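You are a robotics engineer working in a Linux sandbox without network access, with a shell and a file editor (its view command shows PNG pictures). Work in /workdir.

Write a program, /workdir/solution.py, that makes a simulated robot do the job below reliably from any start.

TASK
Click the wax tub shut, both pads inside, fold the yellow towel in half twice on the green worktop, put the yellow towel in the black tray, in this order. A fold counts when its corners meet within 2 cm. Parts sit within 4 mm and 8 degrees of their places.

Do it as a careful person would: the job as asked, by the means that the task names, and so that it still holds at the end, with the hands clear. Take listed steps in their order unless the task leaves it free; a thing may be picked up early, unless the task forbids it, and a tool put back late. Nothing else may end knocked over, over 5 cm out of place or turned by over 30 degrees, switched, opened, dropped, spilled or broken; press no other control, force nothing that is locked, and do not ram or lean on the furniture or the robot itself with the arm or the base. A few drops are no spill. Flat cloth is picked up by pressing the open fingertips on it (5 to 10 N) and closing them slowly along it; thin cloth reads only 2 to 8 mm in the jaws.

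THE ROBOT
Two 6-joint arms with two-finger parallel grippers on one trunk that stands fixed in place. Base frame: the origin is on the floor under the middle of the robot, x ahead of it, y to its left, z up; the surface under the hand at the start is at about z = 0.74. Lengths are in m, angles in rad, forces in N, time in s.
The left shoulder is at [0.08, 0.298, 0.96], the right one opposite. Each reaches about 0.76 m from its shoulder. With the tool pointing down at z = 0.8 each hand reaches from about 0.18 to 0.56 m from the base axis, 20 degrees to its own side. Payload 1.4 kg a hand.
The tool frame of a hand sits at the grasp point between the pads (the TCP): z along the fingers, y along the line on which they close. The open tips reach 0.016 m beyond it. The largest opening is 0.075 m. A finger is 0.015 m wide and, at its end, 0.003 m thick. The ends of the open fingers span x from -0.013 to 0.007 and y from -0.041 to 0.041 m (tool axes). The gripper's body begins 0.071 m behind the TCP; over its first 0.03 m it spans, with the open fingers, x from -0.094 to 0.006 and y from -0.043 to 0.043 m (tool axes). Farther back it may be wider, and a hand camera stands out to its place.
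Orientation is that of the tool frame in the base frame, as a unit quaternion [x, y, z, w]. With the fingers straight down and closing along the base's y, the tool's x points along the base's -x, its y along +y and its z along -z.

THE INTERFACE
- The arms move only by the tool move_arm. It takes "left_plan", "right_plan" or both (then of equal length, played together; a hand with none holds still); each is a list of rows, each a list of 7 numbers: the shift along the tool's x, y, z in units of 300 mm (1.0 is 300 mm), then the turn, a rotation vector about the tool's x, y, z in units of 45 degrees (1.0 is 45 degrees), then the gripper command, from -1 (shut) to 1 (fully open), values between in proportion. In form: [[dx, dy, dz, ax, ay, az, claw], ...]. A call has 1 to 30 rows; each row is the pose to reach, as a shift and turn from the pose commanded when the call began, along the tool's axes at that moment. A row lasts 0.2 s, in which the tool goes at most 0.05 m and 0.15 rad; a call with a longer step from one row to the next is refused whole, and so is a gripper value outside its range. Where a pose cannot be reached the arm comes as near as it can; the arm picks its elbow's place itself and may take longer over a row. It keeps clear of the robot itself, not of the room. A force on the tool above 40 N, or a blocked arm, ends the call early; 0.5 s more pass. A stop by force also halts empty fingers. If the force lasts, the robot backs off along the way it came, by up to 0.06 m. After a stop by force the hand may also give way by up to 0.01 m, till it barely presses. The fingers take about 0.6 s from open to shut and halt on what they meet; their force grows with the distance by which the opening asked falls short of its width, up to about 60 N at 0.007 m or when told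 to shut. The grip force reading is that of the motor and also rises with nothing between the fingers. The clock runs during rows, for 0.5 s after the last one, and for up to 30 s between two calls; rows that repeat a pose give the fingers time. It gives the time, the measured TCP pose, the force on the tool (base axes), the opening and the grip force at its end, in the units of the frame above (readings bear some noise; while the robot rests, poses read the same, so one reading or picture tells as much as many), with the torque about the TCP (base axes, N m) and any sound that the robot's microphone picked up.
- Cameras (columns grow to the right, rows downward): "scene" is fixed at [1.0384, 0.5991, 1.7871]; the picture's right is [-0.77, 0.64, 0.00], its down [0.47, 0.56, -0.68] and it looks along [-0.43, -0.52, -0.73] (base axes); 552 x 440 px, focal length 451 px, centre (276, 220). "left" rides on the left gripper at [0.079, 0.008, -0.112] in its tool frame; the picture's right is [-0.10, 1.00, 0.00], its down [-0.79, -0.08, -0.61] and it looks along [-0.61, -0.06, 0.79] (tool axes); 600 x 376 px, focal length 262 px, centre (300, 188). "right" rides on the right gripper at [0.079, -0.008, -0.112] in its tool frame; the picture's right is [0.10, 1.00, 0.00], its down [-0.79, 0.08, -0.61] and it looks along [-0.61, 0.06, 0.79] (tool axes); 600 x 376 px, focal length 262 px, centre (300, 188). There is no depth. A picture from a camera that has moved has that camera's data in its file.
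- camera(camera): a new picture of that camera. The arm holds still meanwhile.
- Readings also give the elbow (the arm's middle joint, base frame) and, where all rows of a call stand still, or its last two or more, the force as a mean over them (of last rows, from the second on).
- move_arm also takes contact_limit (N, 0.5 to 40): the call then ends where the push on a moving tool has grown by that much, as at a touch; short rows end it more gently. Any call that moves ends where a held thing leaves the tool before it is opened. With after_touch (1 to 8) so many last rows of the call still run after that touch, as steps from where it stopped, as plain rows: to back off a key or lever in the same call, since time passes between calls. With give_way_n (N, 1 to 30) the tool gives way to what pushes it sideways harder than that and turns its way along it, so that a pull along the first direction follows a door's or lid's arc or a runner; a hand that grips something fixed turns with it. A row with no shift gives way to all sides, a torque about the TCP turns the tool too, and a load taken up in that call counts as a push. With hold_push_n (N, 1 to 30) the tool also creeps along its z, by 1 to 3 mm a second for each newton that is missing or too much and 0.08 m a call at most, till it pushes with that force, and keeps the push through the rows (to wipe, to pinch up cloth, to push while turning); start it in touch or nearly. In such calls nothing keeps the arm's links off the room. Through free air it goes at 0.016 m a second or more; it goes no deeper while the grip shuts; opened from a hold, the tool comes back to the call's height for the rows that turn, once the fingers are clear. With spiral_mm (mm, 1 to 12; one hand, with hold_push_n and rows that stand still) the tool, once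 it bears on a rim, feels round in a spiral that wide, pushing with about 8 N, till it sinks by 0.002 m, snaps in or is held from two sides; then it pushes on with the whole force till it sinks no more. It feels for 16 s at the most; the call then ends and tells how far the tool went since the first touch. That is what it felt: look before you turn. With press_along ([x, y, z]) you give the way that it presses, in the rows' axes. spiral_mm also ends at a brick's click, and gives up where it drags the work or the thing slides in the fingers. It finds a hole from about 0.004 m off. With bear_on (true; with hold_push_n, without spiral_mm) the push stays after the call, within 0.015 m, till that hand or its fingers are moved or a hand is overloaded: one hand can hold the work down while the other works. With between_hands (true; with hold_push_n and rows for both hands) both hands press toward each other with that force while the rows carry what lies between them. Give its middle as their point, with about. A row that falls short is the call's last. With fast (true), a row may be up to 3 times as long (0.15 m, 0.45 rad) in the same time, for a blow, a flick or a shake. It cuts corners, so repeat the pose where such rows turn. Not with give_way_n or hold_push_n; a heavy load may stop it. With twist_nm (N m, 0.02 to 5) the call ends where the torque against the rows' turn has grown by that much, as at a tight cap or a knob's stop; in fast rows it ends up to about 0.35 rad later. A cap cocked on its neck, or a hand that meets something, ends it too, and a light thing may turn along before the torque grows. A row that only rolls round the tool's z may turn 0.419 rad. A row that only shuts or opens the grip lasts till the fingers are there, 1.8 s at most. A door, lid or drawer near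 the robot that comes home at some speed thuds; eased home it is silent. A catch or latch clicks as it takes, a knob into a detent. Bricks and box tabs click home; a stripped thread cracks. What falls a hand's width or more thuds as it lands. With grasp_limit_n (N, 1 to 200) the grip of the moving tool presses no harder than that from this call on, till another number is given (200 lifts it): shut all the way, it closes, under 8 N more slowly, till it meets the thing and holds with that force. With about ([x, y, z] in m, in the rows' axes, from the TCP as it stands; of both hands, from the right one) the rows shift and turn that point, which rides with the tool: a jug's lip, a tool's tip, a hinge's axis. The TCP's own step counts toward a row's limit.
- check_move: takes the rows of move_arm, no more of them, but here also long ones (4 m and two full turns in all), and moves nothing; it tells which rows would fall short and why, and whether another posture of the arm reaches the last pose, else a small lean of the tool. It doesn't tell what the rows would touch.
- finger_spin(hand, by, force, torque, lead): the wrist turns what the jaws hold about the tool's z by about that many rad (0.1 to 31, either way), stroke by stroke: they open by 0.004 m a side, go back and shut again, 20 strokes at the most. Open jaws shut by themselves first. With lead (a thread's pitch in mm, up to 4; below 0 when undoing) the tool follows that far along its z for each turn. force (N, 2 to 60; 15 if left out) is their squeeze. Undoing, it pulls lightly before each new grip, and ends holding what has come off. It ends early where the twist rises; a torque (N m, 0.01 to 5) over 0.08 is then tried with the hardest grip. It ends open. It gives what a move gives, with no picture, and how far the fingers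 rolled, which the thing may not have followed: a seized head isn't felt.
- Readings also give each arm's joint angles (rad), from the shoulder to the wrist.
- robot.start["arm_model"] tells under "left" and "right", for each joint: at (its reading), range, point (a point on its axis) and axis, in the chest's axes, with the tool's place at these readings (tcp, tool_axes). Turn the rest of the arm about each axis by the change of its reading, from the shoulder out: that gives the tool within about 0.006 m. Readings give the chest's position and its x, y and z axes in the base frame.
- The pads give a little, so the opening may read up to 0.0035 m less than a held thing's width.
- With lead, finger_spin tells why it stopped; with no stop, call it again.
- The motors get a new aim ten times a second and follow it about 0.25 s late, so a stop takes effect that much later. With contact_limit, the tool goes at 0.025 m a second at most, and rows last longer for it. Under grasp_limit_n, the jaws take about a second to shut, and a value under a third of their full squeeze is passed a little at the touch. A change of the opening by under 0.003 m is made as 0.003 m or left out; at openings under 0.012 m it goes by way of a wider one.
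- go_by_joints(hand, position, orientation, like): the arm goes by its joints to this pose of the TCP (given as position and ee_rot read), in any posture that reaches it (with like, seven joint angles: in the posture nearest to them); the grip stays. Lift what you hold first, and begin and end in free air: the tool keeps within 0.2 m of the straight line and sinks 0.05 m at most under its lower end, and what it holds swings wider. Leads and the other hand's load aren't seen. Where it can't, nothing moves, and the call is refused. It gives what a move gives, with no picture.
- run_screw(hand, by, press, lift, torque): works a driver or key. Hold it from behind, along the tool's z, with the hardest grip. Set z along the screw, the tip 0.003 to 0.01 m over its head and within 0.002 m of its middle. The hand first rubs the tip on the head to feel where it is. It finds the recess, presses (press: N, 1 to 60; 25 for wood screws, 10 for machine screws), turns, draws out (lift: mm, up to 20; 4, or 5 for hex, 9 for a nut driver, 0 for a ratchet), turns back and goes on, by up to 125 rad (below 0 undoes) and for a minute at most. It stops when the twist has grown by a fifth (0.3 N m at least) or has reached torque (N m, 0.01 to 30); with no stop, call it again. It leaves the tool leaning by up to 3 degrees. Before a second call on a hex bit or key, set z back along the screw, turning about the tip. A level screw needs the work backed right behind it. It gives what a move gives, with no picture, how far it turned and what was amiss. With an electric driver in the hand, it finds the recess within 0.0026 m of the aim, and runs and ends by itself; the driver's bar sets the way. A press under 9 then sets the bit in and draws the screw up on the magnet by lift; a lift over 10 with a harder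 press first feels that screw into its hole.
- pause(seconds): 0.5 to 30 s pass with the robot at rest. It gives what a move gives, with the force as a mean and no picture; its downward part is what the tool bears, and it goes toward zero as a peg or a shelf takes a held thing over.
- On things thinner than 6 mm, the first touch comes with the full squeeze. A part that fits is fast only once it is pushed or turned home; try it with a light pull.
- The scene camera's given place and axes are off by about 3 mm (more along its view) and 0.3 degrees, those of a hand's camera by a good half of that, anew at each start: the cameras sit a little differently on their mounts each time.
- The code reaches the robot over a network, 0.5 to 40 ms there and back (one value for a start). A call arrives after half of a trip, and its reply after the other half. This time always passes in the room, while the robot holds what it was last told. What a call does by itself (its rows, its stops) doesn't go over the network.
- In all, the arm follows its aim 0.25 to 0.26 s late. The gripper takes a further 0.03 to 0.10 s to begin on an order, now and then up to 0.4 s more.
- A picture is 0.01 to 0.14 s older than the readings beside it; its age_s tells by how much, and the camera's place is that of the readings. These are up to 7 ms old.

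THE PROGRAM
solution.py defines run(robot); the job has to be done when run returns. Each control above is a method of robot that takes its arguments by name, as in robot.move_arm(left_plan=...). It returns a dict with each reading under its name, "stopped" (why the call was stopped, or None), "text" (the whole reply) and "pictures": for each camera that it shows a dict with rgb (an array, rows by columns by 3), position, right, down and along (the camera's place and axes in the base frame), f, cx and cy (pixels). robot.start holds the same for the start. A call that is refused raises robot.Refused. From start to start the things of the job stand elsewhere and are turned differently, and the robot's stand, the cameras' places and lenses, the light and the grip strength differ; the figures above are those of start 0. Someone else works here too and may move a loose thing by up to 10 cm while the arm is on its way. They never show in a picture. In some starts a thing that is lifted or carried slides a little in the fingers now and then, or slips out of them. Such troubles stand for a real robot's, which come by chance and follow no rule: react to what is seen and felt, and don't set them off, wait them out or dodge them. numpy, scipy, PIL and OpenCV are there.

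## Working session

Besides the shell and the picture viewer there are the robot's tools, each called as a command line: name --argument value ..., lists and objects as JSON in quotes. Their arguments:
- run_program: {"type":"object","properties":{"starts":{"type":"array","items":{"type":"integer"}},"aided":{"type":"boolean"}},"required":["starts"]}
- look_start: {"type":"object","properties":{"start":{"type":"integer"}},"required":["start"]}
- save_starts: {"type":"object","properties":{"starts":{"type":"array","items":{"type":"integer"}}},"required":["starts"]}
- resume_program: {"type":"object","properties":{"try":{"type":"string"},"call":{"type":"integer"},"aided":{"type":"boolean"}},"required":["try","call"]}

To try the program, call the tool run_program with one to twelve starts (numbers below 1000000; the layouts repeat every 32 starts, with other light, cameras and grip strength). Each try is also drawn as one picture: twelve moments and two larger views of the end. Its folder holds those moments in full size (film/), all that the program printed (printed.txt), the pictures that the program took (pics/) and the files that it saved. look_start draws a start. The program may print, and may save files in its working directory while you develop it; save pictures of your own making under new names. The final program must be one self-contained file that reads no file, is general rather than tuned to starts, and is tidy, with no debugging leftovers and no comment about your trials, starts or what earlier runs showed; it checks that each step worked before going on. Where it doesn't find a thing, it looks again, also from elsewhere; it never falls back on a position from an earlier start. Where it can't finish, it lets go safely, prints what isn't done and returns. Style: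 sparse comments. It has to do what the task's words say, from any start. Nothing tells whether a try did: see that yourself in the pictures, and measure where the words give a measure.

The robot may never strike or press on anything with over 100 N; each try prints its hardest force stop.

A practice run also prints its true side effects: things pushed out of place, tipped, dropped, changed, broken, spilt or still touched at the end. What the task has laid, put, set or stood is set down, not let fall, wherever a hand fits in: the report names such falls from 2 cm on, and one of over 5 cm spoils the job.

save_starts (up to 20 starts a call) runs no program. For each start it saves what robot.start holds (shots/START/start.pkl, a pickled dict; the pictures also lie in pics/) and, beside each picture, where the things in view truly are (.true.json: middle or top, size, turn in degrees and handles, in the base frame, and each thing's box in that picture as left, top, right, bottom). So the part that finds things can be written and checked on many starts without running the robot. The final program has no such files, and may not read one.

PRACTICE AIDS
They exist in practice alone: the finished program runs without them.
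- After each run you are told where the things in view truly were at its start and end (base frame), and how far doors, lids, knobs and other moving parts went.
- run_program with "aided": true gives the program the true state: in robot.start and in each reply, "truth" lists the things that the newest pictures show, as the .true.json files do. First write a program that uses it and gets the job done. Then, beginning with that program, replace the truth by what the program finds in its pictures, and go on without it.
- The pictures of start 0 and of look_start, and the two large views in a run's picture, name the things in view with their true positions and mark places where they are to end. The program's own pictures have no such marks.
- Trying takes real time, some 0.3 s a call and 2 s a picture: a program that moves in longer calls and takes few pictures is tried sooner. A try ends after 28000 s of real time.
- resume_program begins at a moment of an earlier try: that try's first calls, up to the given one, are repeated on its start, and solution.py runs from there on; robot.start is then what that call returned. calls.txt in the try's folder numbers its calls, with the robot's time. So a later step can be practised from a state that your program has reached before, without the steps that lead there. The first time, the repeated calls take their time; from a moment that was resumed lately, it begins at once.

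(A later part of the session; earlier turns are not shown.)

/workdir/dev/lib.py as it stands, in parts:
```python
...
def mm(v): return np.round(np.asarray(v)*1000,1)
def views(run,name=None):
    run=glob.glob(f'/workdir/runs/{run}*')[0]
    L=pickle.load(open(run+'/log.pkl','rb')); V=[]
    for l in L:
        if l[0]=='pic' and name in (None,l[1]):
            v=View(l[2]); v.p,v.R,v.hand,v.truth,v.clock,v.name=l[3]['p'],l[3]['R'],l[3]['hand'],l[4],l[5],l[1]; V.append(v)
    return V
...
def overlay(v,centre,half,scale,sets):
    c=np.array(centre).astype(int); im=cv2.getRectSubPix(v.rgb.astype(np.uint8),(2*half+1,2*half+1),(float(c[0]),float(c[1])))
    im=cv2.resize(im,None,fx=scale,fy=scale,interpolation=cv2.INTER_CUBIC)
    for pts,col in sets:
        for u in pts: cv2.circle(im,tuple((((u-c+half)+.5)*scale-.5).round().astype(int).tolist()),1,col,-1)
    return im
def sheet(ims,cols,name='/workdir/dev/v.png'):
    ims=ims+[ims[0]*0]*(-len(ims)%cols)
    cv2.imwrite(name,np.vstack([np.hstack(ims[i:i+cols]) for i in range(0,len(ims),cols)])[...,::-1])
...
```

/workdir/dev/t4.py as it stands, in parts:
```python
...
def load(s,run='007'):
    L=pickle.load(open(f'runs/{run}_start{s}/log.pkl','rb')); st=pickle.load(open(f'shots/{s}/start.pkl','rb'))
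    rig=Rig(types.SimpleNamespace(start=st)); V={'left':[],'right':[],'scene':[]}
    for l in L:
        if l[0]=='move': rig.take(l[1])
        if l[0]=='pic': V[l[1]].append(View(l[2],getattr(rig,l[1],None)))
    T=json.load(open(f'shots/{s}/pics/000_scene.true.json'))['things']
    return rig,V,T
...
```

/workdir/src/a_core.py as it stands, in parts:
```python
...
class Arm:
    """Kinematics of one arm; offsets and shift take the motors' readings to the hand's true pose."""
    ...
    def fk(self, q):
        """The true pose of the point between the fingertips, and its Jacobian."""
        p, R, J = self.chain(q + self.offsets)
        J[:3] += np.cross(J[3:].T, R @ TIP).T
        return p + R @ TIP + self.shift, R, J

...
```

run_program --starts '[0,14,20,23]' --aided true

```text
start 0: the program crashed; ended at 65 s after 60 calls; force stops 0; side effects: none; picture: runs/012_start0/film.png
truly, at the start (base frame, m): wax tub middle [0.521, 0.421, 0.772], turned -122.0 degrees; wax pad middle [0.546, 0.19, 0.748], turned -23.0 degrees; wax pad middle [0.328, 0.356, 0.748], turned 1.0 degrees; tub lid middle [0.442, 0.222, 0.747], turned 128.0 degrees; yellow towel middle [0.498, -0.047, 0.744], its own corners [[0.304, 0.104, 0.744], [0.338, -0.238, 0.743], [0.693, -0.206, 0.745], [0.656, 0.147, 0.744]], 97% lying open; green worktop top [0.602, -0.05, 0.74], turned -90.0 degrees; black tray top [0.46, -0.4, 0.744], turned -90.0 degrees
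truly, at the end (base frame, m): wax tub middle [0.521, 0.421, 0.772], turned -122.0 degrees; wax pad middle [0.528, 0.277, 0.748], turned -13.0 degrees; wax pad middle [0.521, 0.421, 0.777], turned 3.0 degrees; tub lid middle [0.442, 0.222, 0.747], turned 128.0 degrees; yellow towel middle [0.498, -0.047, 0.744], its own corners [[0.304, 0.104, 0.744], [0.338, -0.238, 0.743], [0.693, -0.206, 0.745], [0.656, 0.147, 0.744]], 97% lying open; green worktop top [0.602, -0.05, 0.74], turned -90.0 degrees; black tray top [0.46, -0.4, 0.744], turned -90.0 degrees; black tray middle [0.46, -0.4, 0.76], turned -90.0 degrees
 27.3 gripped | l tip [328.8 358.3 752. ] F [-0.  -0.1  0.2] w 44.4 g 23
  28.6 held pad [332.3 357.3 763.7] 0.83 [ 1.2 -1.6 12.9] TRUE [332. 355. 765.] tilt 1
  31.6 held pad [519.7 420.  829.5] 0.84 [ 1.6 -1.7 12.8] TRUE [516. 420. 831.] tilt 0
  31.6 align [522.6 421.  738.4] [522.8 421.2 738.4] 0.53 TRUE [521. 421. 740.] tilt 0
  35.5 held pad [520.8 420.9 813.7] 0.82 [ 1.4 -1.5 12.6] TRUE [518. 420. 814.] tilt 1
  35.5 align2 [523.4 421.6 738.4] 0.59 [523.3 421.8 738.4] 0.49 TRUE [521. 421. 740.] tilt 0 error [  1.9   0.3 -11.3]
  39.6 held pad [524.8 421.3 808.7] 0.83 [ 1.5 -2.  12.9] TRUE [522. 421. 810.] tilt 0
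  39.6 align3 TRUE [521. 421. 740.] tilt 0 error [-2.  -0.1 -6.3]
  41.4 held pad [522.3 421.  798. ] 0.79 [ 1.8 -1.7 13. ] TRUE [520. 421. 800.] tilt 0
  41.4 in 4.5 | l tip [522.6 422.8 811. ] F [ 5.4  1.2 -0.6] w 44.4 g 23
  41.4 TRUE [521. 421. 740.] tilt 0
  44.8 inspect [522.3 421.  737. ] [522.9 421.3 736.7] 0.99 TRUE [521. 421. 740.] tilt 0 [[0.74, 0.756, 0], [0.769, 0.785, 0]]
  48.8 pick pad [547.3 191.2 739.9] [547.8 187.6 739.2] 0.95 TRUE [546. 190. 740.] tilt 0 tilt 0.17453292519943295
  50.1 pick pad [547.8 187.6 739.2] [547.  187.9 739. ] 0.93 TRUE [546. 190. 740.] tilt 0 tilt 0.17453292519943295
  51.7 floor 3.7 | l tip [543.1 188.7 743.5] F [ 1.  -1.1  7.1] w 74.5 g 0
  57.6 settled | l tip [552.8 186.3 758.6] F [-6.4  1.8  1. ] w 74.5 g 0
  60.4 gripped | l tip [549.5 187.1 756.7] F [-3.3  0.7 -0.1] w 44.4 g 22
  61.7 held pad [546.4 185.7 763.7] 0.86 [ 5.6 -2.  15.8] TRUE [546. 187. 765.] tilt 0
  65.1 STOP stopped in row 9 (left hand): the held thing left the tool; the commanded pose is now the measured one
  65.1 held pad [527.5 332.9 825.1] 0.0 [ 5.6 -2.  15.8] TRUE [528. 277. 740.] tilt 0
  65.1 align [524.  419.8 736.7] [524.4 419.9 736.7] 1.01 TRUE [521. 421. 740.] tilt 0
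Traceback (most recent call last):
  File "solution.py", line 858, in run
    tub.insert_pad() if kind == 'pad' else tub.cap()
    ~~~~~~~~~~~~~~^^
  File "solution.py", line 800, in insert_pad
    mouth = self.align(0.003)
  File "solution.py", line 783, in align
    goal = arm.p + mouth + UP * (RIM + 0.012) - foot
           ~~~~~~~~~~~~~~~~~~~~~~~~~~~~~~~~~~~^~~~~~
TypeError: unsupported operand type(s) for -: 'float' and 'NoneType'

start 14: the program ran to its end; ended at 105 s after 106 calls; force stops 0; side effects: none; picture: runs/012_start14/film.png
truly, at the start (base frame, m): wax tub middle [0.494, 0.206, 0.772], turned 133.0 degrees; wax pad middle [0.29, 0.193, 0.748], turned 155.0 degrees; wax pad middle [0.461, 0.355, 0.748], turned -132.0 degrees; tub lid middle [0.321, 0.313, 0.747], turned 43.0 degrees; yellow towel middle [0.458, -0.081, 0.744], its own corners [[0.256, 0.057, 0.744], [0.31, -0.281, 0.743], [0.663, -0.228, 0.745], [0.604, 0.123, 0.744]], 98% lying open; green worktop top [0.552, -0.1, 0.74], turned -90.0 degrees; black tray top [0.41, -0.45, 0.744], turned -90.0 degrees
truly, at the end (base frame, m): wax tub middle [0.495, 0.206, 0.772], turned 134.0 degrees; tub lid middle [0.495, 0.206, 0.799], turned 28.0 degrees; yellow towel middle [0.458, -0.081, 0.744], its own corners [[0.256, 0.057, 0.744], [0.31, -0.281, 0.743], [0.663, -0.228, 0.745], [0.604, 0.123, 0.744]], 98% lying open; green worktop top [0.552, -0.1, 0.74], turned -90.0 degrees; black tray top [0.41, -0.45, 0.744], turned -90.0 degrees; black tray middle [0.41, -0.45, 0.76], turned -90.0 degrees
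05. 796.] tilt 0
  67.1 align3 TRUE [496. 206. 740.] tilt 0 error [-2.3  1.   4.2]
  68.3 held pad [494.6 205.7 797.8] 0.83 [5.2 0.4 9.1] TRUE [497. 205. 796.] tilt 1
  68.3 in 4.7 | l tip [499.6 204.3 806.9] F [ 6.7 -1.9  2.1] w 44.5 g 23
  68.3 TRUE [496. 206. 740.] tilt 0
  71.7 inspect [494.5 205.6 740.2] [495.6 205.4 738.1] 0.96 TRUE [496. 206. 740.] tilt 0 [[0.785, 0.801, 0], [0.769, 0.785, 0]]
  75.5 pick lid [319.7 314.4 737.2] [322.  314.9 738.2] 0.97 TRUE [321. 313. 740.] tilt 0 tilt 0.0
  76.7 pick lid [322.  314.9 738.2] [320.2 314.1 738.4] 0.98 TRUE [321. 313. 740.] tilt 0 tilt 0.0
  78.3 floor 4.8 | l tip [316.  314.4 743.3] F [-1.3  0.5 11.2] w 74.4 g 0
  80.4 settled | l tip [321.3 314.8 747.2] F [-1.9 -0.1 -0.2] w 74.5 g 0
  81.9 gripped | l tip [320.9 314.8 747.3] F [-0.9  0.   0.2] w 58.3 g 41
  83.2 held lid [319.3 315.2 760.9] 0.87 [1.4 0.4 9.3] TRUE [320. 313. 763.] tilt 0
  86.2 held lid [493.1 205.1 834.3] 0.86 [1.3 0.6 9. ] TRUE [493. 204. 835.] tilt 0
  86.2 align [494.6 207.  738.1] [495.4 206.4 738.1] 0.34 TRUE [496. 206. 740.] tilt 0
  90.5 held lid [495.8 205.9 811.7] 0.87 [1.4 0.4 9.4] TRUE [496. 206. 812.] tilt 0
  90.5 align2 [495.  205.5 738.1] 0.44 [493.6 206.6 738.1] 0.24 TRUE [496. 206. 740.] tilt 0 error [-0.4  0.5 -9.6]
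  94.6 held lid [495.  206.4 803.6] 0.87 [1.3 0.3 9.4] TRUE [495. 207. 805.] tilt 0
  94.6 align3 TRUE [496. 206. 740.] tilt 0 error [ 0.4 -0.  -1.5]
  96.2 down | l tip [496.1 205.5 802. ] F [ 0.1 -0.2  0.5] w 58.3 g 40
  96.2 held lid [495.  206.  792.8] 0.85 [1.1 0.3 9.2] TRUE [495. 206. 794.] tilt 0
  96.2 TRUE [495. 206. 740.] tilt 0
  97.2 press 6 | l tip [495.6 205.6 800.4] F [-1.1 -0.5  7.4] w 58.3 g 40
  97.2 TRUE [495. 206. 793.] tilt 0 TRUE [495. 206. 740.] tilt 0
  98.1 TEXT ['heard: snap']
  98.1 press 12 | l tip [495.5 205.7 798.6] F [ 0.2 -1.1 13.1] w 58.3 g 40
  98.1 TRUE [495. 206. 792.] tilt 0 TRUE [495. 206. 740.] tilt 0
  99.0 press 18 | l tip [494.8 205.8 797.9] F [ 2.3 -1.5 21. ] w 58.3 g 41
  99.0 TRUE [495. 206. 792.] tilt 0 TRUE [495. 206. 740.] tilt 0
  99.9 press 24 | l tip [493.4 206.1 796.6] F [ 1.9  0.2 25.3] w 58.3 g 41
  99.9 TRUE [495. 206. 792.] tilt 0 TRUE [495. 206. 740.] tilt 0
 100.8 press 30 | l tip [490.3 206.8 791.2] F [ 1.1 -1.6 30.3] w 58.3 g 41
 100.8 TRUE [495. 206. 792.] tilt 0 TRUE [495. 206. 740.] tilt 0
 100.8 held lid [489.2 207.4 782. ] 0.83 [0.9 0.4 9.3] TRUE [495. 206. 792.] tilt 0
 104.7 END TRUE [495. 206. 792.] tilt 0 TRUE [495. 206. 740.] tilt 0

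start 20: the program ran to its end; ended at 102 s after 105 calls; force stops 0; side effects: none; picture: runs/012_start20/film.png
truly, at the start (base frame, m): wax tub middle [0.353, 0.288, 0.772], turned -43.0 degrees; wax pad middle [0.306, 0.179, 0.748], turned -144.0 degrees; wax pad middle [0.528, 0.341, 0.748], turned 2.0 degrees; tub lid middle [0.339, 0.379, 0.747], turned -93.0 degrees; yellow towel middle [0.458, -0.028, 0.744], its own corners [[0.264, 0.123, 0.744], [0.298, -0.219, 0.743], [0.653, -0.187, 0.745], [0.616, 0.166, 0.744]], 97% lying open; green worktop top [0.552, -0.05, 0.74], turned -90.0 degrees; black tray top [0.41, -0.4, 0.744], turned -90.0 degrees; black tray middle [0.41, -0.4, 0.76], turned -90.0 degrees
truly, at the end (base frame, m): wax tub middle [0.357, 0.293, 0.772], turned -40.0 degrees; tub lid middle [0.357, 0.293, 0.799], turned -130.0 degrees; yellow towel middle [0.458, -0.028, 0.744], its own corners [[0.264, 0.123, 0.744], [0.298, -0.219, 0.743], [0.653, -0.187, 0.745], [0.616, 0.166, 0.744]], 97% lying open; green worktop top [0.552, -0.05, 0.74], turned -90.0 degrees; black tray top [0.41, -0.4, 0.744], turned -90.0 degrees; black tray middle [0.41, -0.4, 0.76], turned -90.0 degrees
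 64.6 align3 TRUE [358. 290. 740.] tilt 0 error [-3.8 -0.3  0.4]
  66.0 held pad [354.5 293.3 798.7] 0.79 [1.8 0.2 6.5] TRUE [359. 290. 798.] tilt 0
  66.0 in 1.5 | l tip [356.4 293.1 805.2] F [ 3.7 -0.8  8.4] w 45.1 g 21
  66.0 TRUE [358. 290. 740.] tilt 0
  69.4 inspect [356.9 295.4 738.6] [358.2 295.5 735.5] 0.92 TRUE [359. 293. 740.] tilt 0 [[0.769, 0.785, 0], [0.785, 0.801, 0]]
  73.0 pick lid [338.2 383.1 736.9] [338.6 384.  737.6] 0.89 TRUE [339. 379. 740.] tilt 0 tilt 0.0
  74.4 pick lid [338.6 384.  737.6] [338.  383.6 737.8] 0.92 TRUE [339. 379. 740.] tilt 0 tilt 0.0
  76.1 floor 4.2 | l tip [333.5 382.  742. ] F [-1.9 -1.  10.5] w 75.0 g 0
  78.1 settled | l tip [336.8 383.1 745.5] F [-1.9 -0.1 -1.3] w 75.0 g 0
  79.8 gripped | l tip [337.  383.2 745.7] F [-0.  -0.1  0.1] w 57.8 g 42
  81.2 held lid [335.7 383.1 761. ] 0.83 [-0.3  0.2  7.8] TRUE [338. 379. 763.] tilt 0
  83.9 held lid [351.8 294.8 835.9] 0.84 [ 0.3 -0.3  7.6] TRUE [353. 292. 838.] tilt 0
  83.9 align [358.  296.5 735.5] [357.4 296.4 735.5] 0.29 TRUE [359. 293. 740.] tilt 0
  88.5 held lid [357.7 295.8 810.3] 0.83 [ 0.2 -0.1  7.5] TRUE [358. 294. 812.] tilt 1
  88.5 align2 [357.8 295.3 735.5] 0.33 [355.9 296.  735.5] 0.25 TRUE [359. 293. 740.] tilt 0 error [ -0.2   0.5 -10.8]
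  92.4 held lid [358.1 296.3 801.8] 0.84 [ 0.1 -0.1  7.4] TRUE [359. 294. 803.] tilt 1
  92.4 align3 TRUE [359. 293. 740.] tilt 0 error [-0.7  0.1 -2.3]
  94.0 down | l tip [356.9 296.2 798.9] F [ 0.3 -0.9  3.6] w 57.8 g 42
  94.0 held lid [356.8 295.9 791.3] 0.77 [ 0.1 -0.3  7.6] TRUE [358. 293. 793.] tilt 1
  94.0 TRUE [358. 293. 740.] tilt 0
  95.0 press 6 | l tip [356.4 295.9 798.3] F [1.2 0.3 8.4] w 57.8 g 42
  95.0 TRUE [357. 293. 792.] tilt 1 TRUE [358. 293. 740.] tilt 0
  95.9 TEXT ['heard: snap']
  95.9 press 12 | l tip [356.3 295.9 796.8] F [ 1.8  0.  13.3] w 57.8 g 42
  95.9 TRUE [357. 293. 792.] tilt 1 TRUE [358. 293. 740.] tilt 0
  96.8 press 18 | l tip [355.9 295.9 796. ] F [ 1.8  0.4 19.1] w 57.8 g 42
  96.8 TRUE [357. 293. 792.] tilt 0 TRUE [358. 293. 740.] tilt 0
  97.7 press 24 | l tip [354.7 296.  794.9] F [ 1.7 -0.1 24.6] w 57.8 g 42
  97.7 TRUE [357. 293. 792.] tilt 0 TRUE [358. 293. 740.] tilt 0
  98.6 press 30 | l tip [351.7 296.  791.8] F [ 1.9  0.5 28.6] w 57.8 g 42
  98.6 TRUE [357. 293. 792.] tilt 0 TRUE [357. 293. 740.] tilt 0
  98.6 held lid [351.8 295.7 783.8] 0.75 [-0.2 -0.3  8. ] TRUE [357. 293. 792.] tilt 0
 102.2 END TRUE [357. 293. 792.] tilt 0 TRUE [357. 293. 740.] tilt 0

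start 23: the program ran to its end; ended at 116 s after 120 calls; force stops 0; side effects: none; picture: runs/012_start23/film.png
truly, at the start (base frame, m): wax tub middle [0.305, 0.269, 0.772], turned 70.0 degrees; wax pad middle [0.513, 0.287, 0.748], turned 16.0 degrees; wax pad middle [0.473, 0.436, 0.748], turned 115.0 degrees; tub lid middle [0.309, 0.426, 0.747], turned -157.0 degrees; yellow towel middle [0.521, 0.004, 0.744], its own corners [[0.313, 0.134, 0.744], [0.381, -0.202, 0.743], [0.731, -0.135, 0.745], [0.659, 0.213, 0.744]], 98% lying open; green worktop top [0.552, 0.0, 0.74], turned -90.0 degrees; black tray top [0.41, -0.35, 0.744], turned -90.0 degrees; black tray middle [0.41, -0.35, 0.76], turned -90.0 degrees
truly, at the end (base frame, m): wax tub middle [0.308, 0.27, 0.772], turned 66.0 degrees; tub lid middle [0.308, 0.27, 0.799], turned 168.0 degrees; yellow towel middle [0.521, 0.004, 0.744], its own corners [[0.313, 0.134, 0.744], [0.381, -0.202, 0.743], [0.731, -0.135, 0.745], [0.659, 0.213, 0.744]], 98% lying open; green worktop top [0.552, 0.0, 0.74], turned -90.0 degrees; black tray top [0.41, -0.35, 0.744], turned -90.0 degrees; black tray middle [0.41, -0.35, 0.76], turned -90.0 degrees
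. 794.] tilt 2
  78.4 align3 TRUE [309. 270. 740.] tilt 0 error [-6.1  1.2  6.4]
  79.8 held pad [304.9 272.  796. ] 0.7 [-0.6  0.4  8.5] TRUE [309. 269. 794.] tilt 2
  79.8 in 9.2 | l tip [304.3 271.6 804.5] F [ 2.7 -0.5  0.5] w 44.8 g 21
  79.8 TRUE [309. 270. 740.] tilt 0
  83.3 inspect [303.5 272.1 742.4] [305.1 272.2 739.8] 0.98 TRUE [309. 269. 740.] tilt 0 [[0.769, 0.785, 0], [0.785, 0.801, 0]]
  87.0 pick lid [305.9 427.1 741.1] [306.1 428.7 741.2] 0.98 TRUE [309. 426. 740.] tilt 0 tilt 0.0
  88.4 pick lid [306.1 428.7 741.2] [305.6 428.  741.3] 0.97 TRUE [309. 426. 740.] tilt 0 tilt 0.0
  90.0 floor 0.2 | l tip [301.8 425.8 741.5] F [ 0.3 -1.5  8. ] w 74.9 g 0
  92.1 settled | l tip [306.1 428.  744.3] F [-0.2  0.2  0.9] w 74.9 g 0
  93.6 gripped | l tip [307.1 428.4 744.1] F [1.3 1.3 0.4] w 58.1 g 42
  95.0 held lid [303.2 425.9 764.2] 0.83 [ 2.8 -0.5  3.4] TRUE [308. 424. 763.] tilt 1
  97.8 held lid [306.8 267.6 839.3] 0.83 [2.6 0.  3.3] TRUE [310. 265. 838.] tilt 0
  97.8 align [304.6 273.1 739.8] [305.6 272.9 739.8] 0.43 TRUE [309. 269. 740.] tilt 0
 102.2 held lid [305.5 273.5 813.9] 0.83 [2.7 0.4 3.6] TRUE [309. 271. 812.] tilt 1
 102.2 align2 [305.  272.  739.8] 0.47 [303.4 273.4 739.8] 0.24 TRUE [309. 269. 740.] tilt 0 error [  0.1  -0.6 -10.1]
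 106.2 held lid [305.  273.  805.8] 0.83 [2.7 0.1 3.3] TRUE [309. 271. 804.] tilt 1
 106.2 align3 TRUE [309. 269. 740.] tilt 0 error [ 0.5 -0.1 -2.1]
 107.8 down | l tip [307.6 272.5 798.8] F [-0.7  0.4  2.1] w 58.1 g 42
 107.8 held lid [305.  273.  795.3] 0.84 [2.7 0.2 3.6] TRUE [309. 270. 793.] tilt 1
 107.8 TRUE [309. 270. 740.] tilt 0
 108.8 press 6 | l tip [307.3 272.5 798. ] F [0.9 0.5 7.6] w 58.1 g 42
 108.8 TRUE [309. 270. 792.] tilt 1 TRUE [309. 270. 740.] tilt 0
 109.8 TEXT ['heard: snap']
 109.8 press 12 | l tip [307.  272.3 796.8] F [ 0.6  1.1 14.8] w 58.1 g 42
 109.8 TRUE [309. 270. 792.] tilt 0 TRUE [309. 270. 740.] tilt 0
 110.7 press 18 | l tip [306.8 272.3 796.5] F [ 1.1 -0.4 21.1] w 58.1 g 42
 110.7 TRUE [309. 270. 792.] tilt 0 TRUE [309. 270. 740.] tilt 0
 111.6 press 24 | l tip [303.9 272.6 795.1] F [ 1.8 -0.3 27.2] w 58.1 g 42
 111.6 TRUE [308. 270. 792.] tilt 0 TRUE [308. 270. 740.] tilt 0
 112.5 press 30 | l tip [302.1 272.8 793.5] F [ 2.1  0.8 29.2] w 58.1 g 42
 112.5 TRUE [308. 270. 792.] tilt 0 TRUE [308. 270. 740.] tilt 0
 112.5 held lid [299.1 273.4 790.7] 0.81 [2.9 0.2 2.9] TRUE [308. 270. 792.] tilt 0
 116.2 END TRUE [308. 270. 792.] tilt 0 TRUE [308. 270. 740.] tilt 0
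```

```bash
cd /workdir && cat > dev/t11.py <<'EOF'
exec(open('/workdir/dev/lib.py').read())
L=pickle.load(open(glob.glob('/workdir/runs/'+sys.argv[1])[0]+'/log.pkl','rb'))
st=pickle.load(open('/workdir/shots/0/start.pkl','rb')); A=Arm('left',st)
t0,t1=float(sys.argv[2]),float(sys.argv[3]); clock=0
for l in L:
    if l[0]=='move': clock=l[1]['clock']
    if l[0]=='play' and 'left' in l[1] and t0<=clock<=t1:
        d=l[1]['left']; k=[0,1,2,3,4]
        print('%5.1f n=%2d'%(clock,len(d['cmd'])),'cmd-q0',mm(d['cmd'][-1]-d['q0'])[k],'moved',mm(d['q']-d['q0'])[k],'lag',mm(d['cmd'][-1]-d['q'])[k],'tip',mm(A.fk(d['q'])[0]),d['force'])
EOF
python3 dev/t11.py 012_start0 48 62; echo; python3 dev/t11.py 012_start23 62 81; grep -n "align\|in \|settled\|floor" runs/012_start23/printed.txt | cut -c1-200
```

```text
 48.8 n= 4 cmd-q0 [ -23.7   64.   219.8 -255.    15.4] moved [ -17.1   33.5  237.7 -250.6    8.7] lag [ -6.6  30.4 -17.9  -4.4   6.7] tip [541.6 193.5 762.5] [ 0.6 -1.1  1.4]
 50.1 n= 4 cmd-q0 [ 18.4  47.4 -55.3 -14.6  -0.8] moved [ 12.2  25.9 -40.2  -9.2  -2.1] lag [  6.2  21.5 -15.1  -5.4   1.3] tip [549.4 184.7 759.5] [-1.4  0.7  0.5]
 51.7 n= 5 cmd-q0 [ -3.3  60.8  60.1 -89.2   1.2] moved [ -3.3  26.6  29.4 -36.5   0.1] lag [  0.   34.3  30.7 -52.7   1.1] tip [544.7 187.5 739.4] [ 1.  -1.1  7.1]
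 53.0 n= 4 cmd-q0 [  0.  -45.8   2.  -15.9   1.1] moved [  0.6 -12.5   0.1  -6.2  -0.2] lag [ -0.6 -33.3   1.9  -9.7   1.4] tip [548.8 186.2 745.3] [ 3.8 -1.6 -0.6]
 53.9 n= 2 cmd-q0 [  0.    0.  -20.9  19.9   0. ] moved [ 0.1  3.  -4.5  6.  -0. ] lag [ -0.1  -3.  -16.3  13.9   0. ] tip [548.  186.3 745. ] [-2.9  1.6 -0.7]
 54.8 n= 2 cmd-q0 [  0.    0.  -21.8  18.1   0. ] moved [ 0.9 -1.1  1.9  0.3  0.3] lag [ -0.9   1.1 -23.7  17.8  -0.3] tip [547.5 186.  745.1] [-1.   0.1 -0.2]
 55.8 n= 2 cmd-q0 [  0.   24.5 -31.4  23.9   0. ] moved [ -0.9   7.8 -31.1  16.6  -0.4] lag [ 0.9 16.7 -0.3  7.3  0.4] tip [551.2 185.4 748.9] [-5.5  2.5  0.8]
 56.7 n= 2 cmd-q0 [  0.  -37.6  60.8 -40.    0. ] moved [ -0.1  -9.4  52.  -24.1   0. ] lag [  0.1 -28.3   8.8 -15.9  -0. ] tip [543.4 187.4 740.9] [ 6.  -1.3  0.5]
 57.6 n= 2 cmd-q0 [  0.   41.4 -95.4  66.9   0. ] moved [ -0.5   9.2 -74.3  39.7   0.2] lag [  0.5  32.2 -21.   27.2  -0.2] tip [554.  185.1 754.5] [-6.4  1.8  1. ]
 60.4 n= 4 cmd-q0 [0. 0. 0. 0. 0.] moved [ 0.3  4.1 -0.4 10.1  1.9] lag [ -0.3  -4.1   0.4 -10.1  -1.9] tip [550.8 186.1 752.7] [-3.3  0.7 -0.1]
 61.7 n= 4 cmd-q0 [ -0.1 -67.1 -42.1  70.5  -0.6] moved [ -0.5 -41.8 -18.4  50.4  -1.8] lag [  0.4 -25.3 -23.7  20.1   1.2] tip [551.2 185.9 777.8] [ 0.4 -0.4 -1.4]

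 62.1 n= 2 cmd-q0 [  0.    0.   18.7 -17.    0. ] moved [ 0.4 -3.8  8.8 -5.4 -1.4] lag [ -0.4   3.8  10.  -11.6   1.4] tip [473.6 430.3 751.8] [1.4 0.2 0. ]
 64.8 n= 4 cmd-q0 [0. 0. 0. 0. 0.] moved [ 0.2 -0.1  0.3 -1.5 -0.1] lag [-0.2  0.1 -0.3  1.5  0.1] tip [473.9 430.3 751.7] [ 1.8  1.1 -0.1]
 66.2 n= 4 cmd-q0 [ -2.3 -80.6  21.9  49.4   0.4] moved [ -3.4 -49.4   5.2  46.8   0.2] lag [  1.2 -31.2  16.7   2.6   0.2] tip [470.  430.6 774.3] [ 4.   0.8 -1.1]
 69.4 n=13 cmd-q0 [ 431.8 -854.5 1107.7 -280.     0.2] moved [ 431.1 -827.3 1092.3 -272.7   -2.9] lag [  0.7 -27.3  15.4  -7.3   3.1] tip [298.7 267.3 842.3] [ 2.5 -0.3 -0.2]
 70.9 n= 4 cmd-q0 [-19.4  53.   50.5 -89.2   3.1] moved [-10.2  46.   34.1 -78.9  -0.5] lag [ -9.1   7.1  16.3 -10.4   3.7] tip [299.9 269.9 821.8] [-0.4 -1.1  1.9]
 71.8 n= 2 cmd-q0 [ 0.  0.  0.  0. 16.] moved [ 1.6 -0.3  0.2 -0.6  2.3] lag [-1.6  0.3 -0.2  0.6 13.7] tip [300.1 269.8 821.8] [-0.5  0.2  0.4]
 72.7 n= 2 cmd-q0 [ 0.   0.   0.   0.  15.4] moved [ 1.8  0.2  0.1 -0.1  5.1] lag [-1.8 -0.2 -0.1  0.1 10.3] tip [300.1 270.3 821.7] [-0.8  0.6  0.1]
 73.7 n= 2 cmd-q0 [ 0.  0.  0.  0. 12.] moved [-0.8  0.3  0.  -0.2  3.6] lag [ 0.8 -0.3 -0.   0.2  8.5] tip [300.2 271.1 821.6] [-1.  -0.4 -0.1]
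 75.5 n= 6 cmd-q0 [ -2.2  76.1 -21.8 -71.1 -15.9] moved [ -0.5  65.9 -11.4 -47.4  -8. ] lag [ -1.7  10.2 -10.4 -23.7  -7.9] tip [306.8 269.3 805.3] [-1.7 -0.9  1.1]
 76.5 n= 2 cmd-q0 [  0.    0.    0.  -17.4  12.3] moved [ 3.3 -0.1  0.1  0.1  3.8] lag [ -3.3   0.1  -0.1 -17.5   8.6] tip [306.7 269.1 805.3] [-1.3  0.2  0.8]
 77.4 n= 2 cmd-q0 [  0.    0.    0.  -19.9  10.3] moved [-0.  -0.3  0.7 -1.   0. ] lag [  0.    0.3  -0.7 -18.9  10.3] tip [306.8 269.2 805.2] [0.8 0.6 0. ]
 78.4 n= 2 cmd-q0 [  0.    0.    0.  -21.3  12. ] moved [-0.3  0.  -0.1 -0.2  0.2] lag [  0.3  -0.    0.1 -21.1  11.8] tip [306.9 269.3 805.2] [0.7 0.  1.6]
 79.8 n= 4 cmd-q0 [ -3.7 -36.3  44.6 -22.2  -1.6] moved [ -0.9 -17.4  23.3 -19.   -2. ] lag [ -2.8 -18.9  21.3  -3.2   0.4] tip [305.  269.3 804.7] [ 2.7 -0.5  0.5]
 80.8 n= 2 cmd-q0 [0. 0. 0. 0. 0.] moved [ 0.7 -0.6  3.   1.4  0.2] lag [-0.7  0.6 -3.  -1.4 -0.2] tip [303.5 269.3 804.5] [0.1 0.5 0.2]
8:  28.1 floor -1.2 | l tip [508.6 289.1 740.9] F [-0.7  0.   3.7] w 74.9 g 0
9:  31.0 settled | l tip [510.1 289.3 749.9] F [ 1.  -0.5  0.4] w 74.9 g 0
13:  38.3 align [299.9 272.6 740.4] [300.6 272.9 740.4] 0.56 TRUE [305. 269. 740.] tilt 0
15:  42.6 align2 [300.1 271.6 740.4] 0.67 [300.6 271.9 740.4] 0.5 TRUE [305. 269. 740.] tilt 0 error [  0.7  -0.1 -10.5]
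17:  46.6 align3 TRUE [305. 269. 740.] tilt 0 error [-1.   0.6 -2.1]
19:  48.2 in 12.8 | l tip [298.3 272.3 806.4] F [0.5 0.1 1.9] w 44.8 g 21
24:  58.9 floor -1.6 | l tip [468.7 438.8 740.9] F [-0.1 -0.4  5.4] w 74.9 g 0
25:  62.1 settled | l tip [469.6 439.1 749.5] F [1.4 0.2 0. ] w 74.9 g 0
29:  69.4 align [298.7 273.  741.2] [299.5 273.1 741.2] 0.51 TRUE [304. 269. 740.] tilt 0
31:  73.7 align2 [298.9 272.1 741.2] 0.65 [299.6 272.2 741.2] 0.53 TRUE [304. 269. 740.] tilt 0 error [  8.5  -1.  -19.7]
33:  78.4 align3 TRUE [309. 270. 740.] tilt 0 error [-6.1  1.2  6.4]
35:  79.8 in 9.2 | l tip [304.3 271.6 804.5] F [ 2.7 -0.5  0.5] w 44.8 g 21
40:  90.0 floor 0.2 | l tip [301.8 425.8 741.5] F [ 0.3 -1.5  8. ] w 74.9 g 0
41:  92.1 settled | l tip [306.1 428.  744.3] F [-0.2  0.2  0.9] w 74.9 g 0
45:  97.8 align [304.6 273.1 739.8] [305.6 272.9 739.8] 0.43 TRUE [309. 269. 740.] tilt 0
47: 102.2 align2 [305.  272.  739.8] 0.47 [303.4 273.4 739.8] 0.24 TRUE [309. 269. 740.] tilt 0 error [  0.1  -0.6 -10.1]
49: 106.2 align3 TRUE [309. 269. 740.] tilt 0 error [ 0.5 -0.1 -2.1]
```

```bash
cd /workdir && sed -n 26,36p runs/012_start23/printed.txt | cut -c1-200; cat > dev/t12.py <<'EOF'
exec(open('/workdir/dev/lib.py').read())
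ims=[]
for run,t0,t1 in (('012_start23',38,52),('012_start23',66,84),('012_start14',55,72)):
    V=[v for v in views(run,'left') if t0<=v.clock<=t1]
    for v in V[-5:]:
        ims.append(overlay(v,(300,135),90,2.2,[]))
sheet(ims,5)
EOF
python3 dev/t12.py
```

```text
  64.8 gripped | l tip [469.9 439.2 749.4] F [ 1.8  1.1 -0.1] w 44.8 g 21
  66.2 held pad [467.4 438.  763.5] 0.85 [-0.5 -0.3  8.5] TRUE [470. 435. 763.] tilt 0
  69.4 held pad [297.6 270.8 835.1] 0.7 [0.9 0.4 6.8] TRUE [303. 267. 832.] tilt 0
  69.4 align [298.7 273.  741.2] [299.5 273.1 741.2] 0.51 TRUE [304. 269. 740.] tilt 0
  73.7 held pad [291.  274.1 824.9] 0.6 [ 9.2  0.4 -2.7] TRUE [304. 270. 811.] tilt 1
  73.7 align2 [298.9 272.1 741.2] 0.65 [299.6 272.2 741.2] 0.53 TRUE [304. 269. 740.] tilt 0 error [  8.5  -1.  -19.7]
  78.4 held pad [305.6 271.9 798.8] 0.78 [0.9 0.4 6.6] TRUE [310. 269. 794.] tilt 2
  78.4 align3 TRUE [309. 270. 740.] tilt 0 error [-6.1  1.2  6.4]
  79.8 held pad [304.9 272.  796. ] 0.7 [-0.6  0.4  8.5] TRUE [309. 269. 794.] tilt 2
  79.8 in 9.2 | l tip [304.3 271.6 804.5] F [ 2.7 -0.5  0.5] w 44.8 g 21
  79.8 TRUE [309. 270. 740.] tilt 0
```

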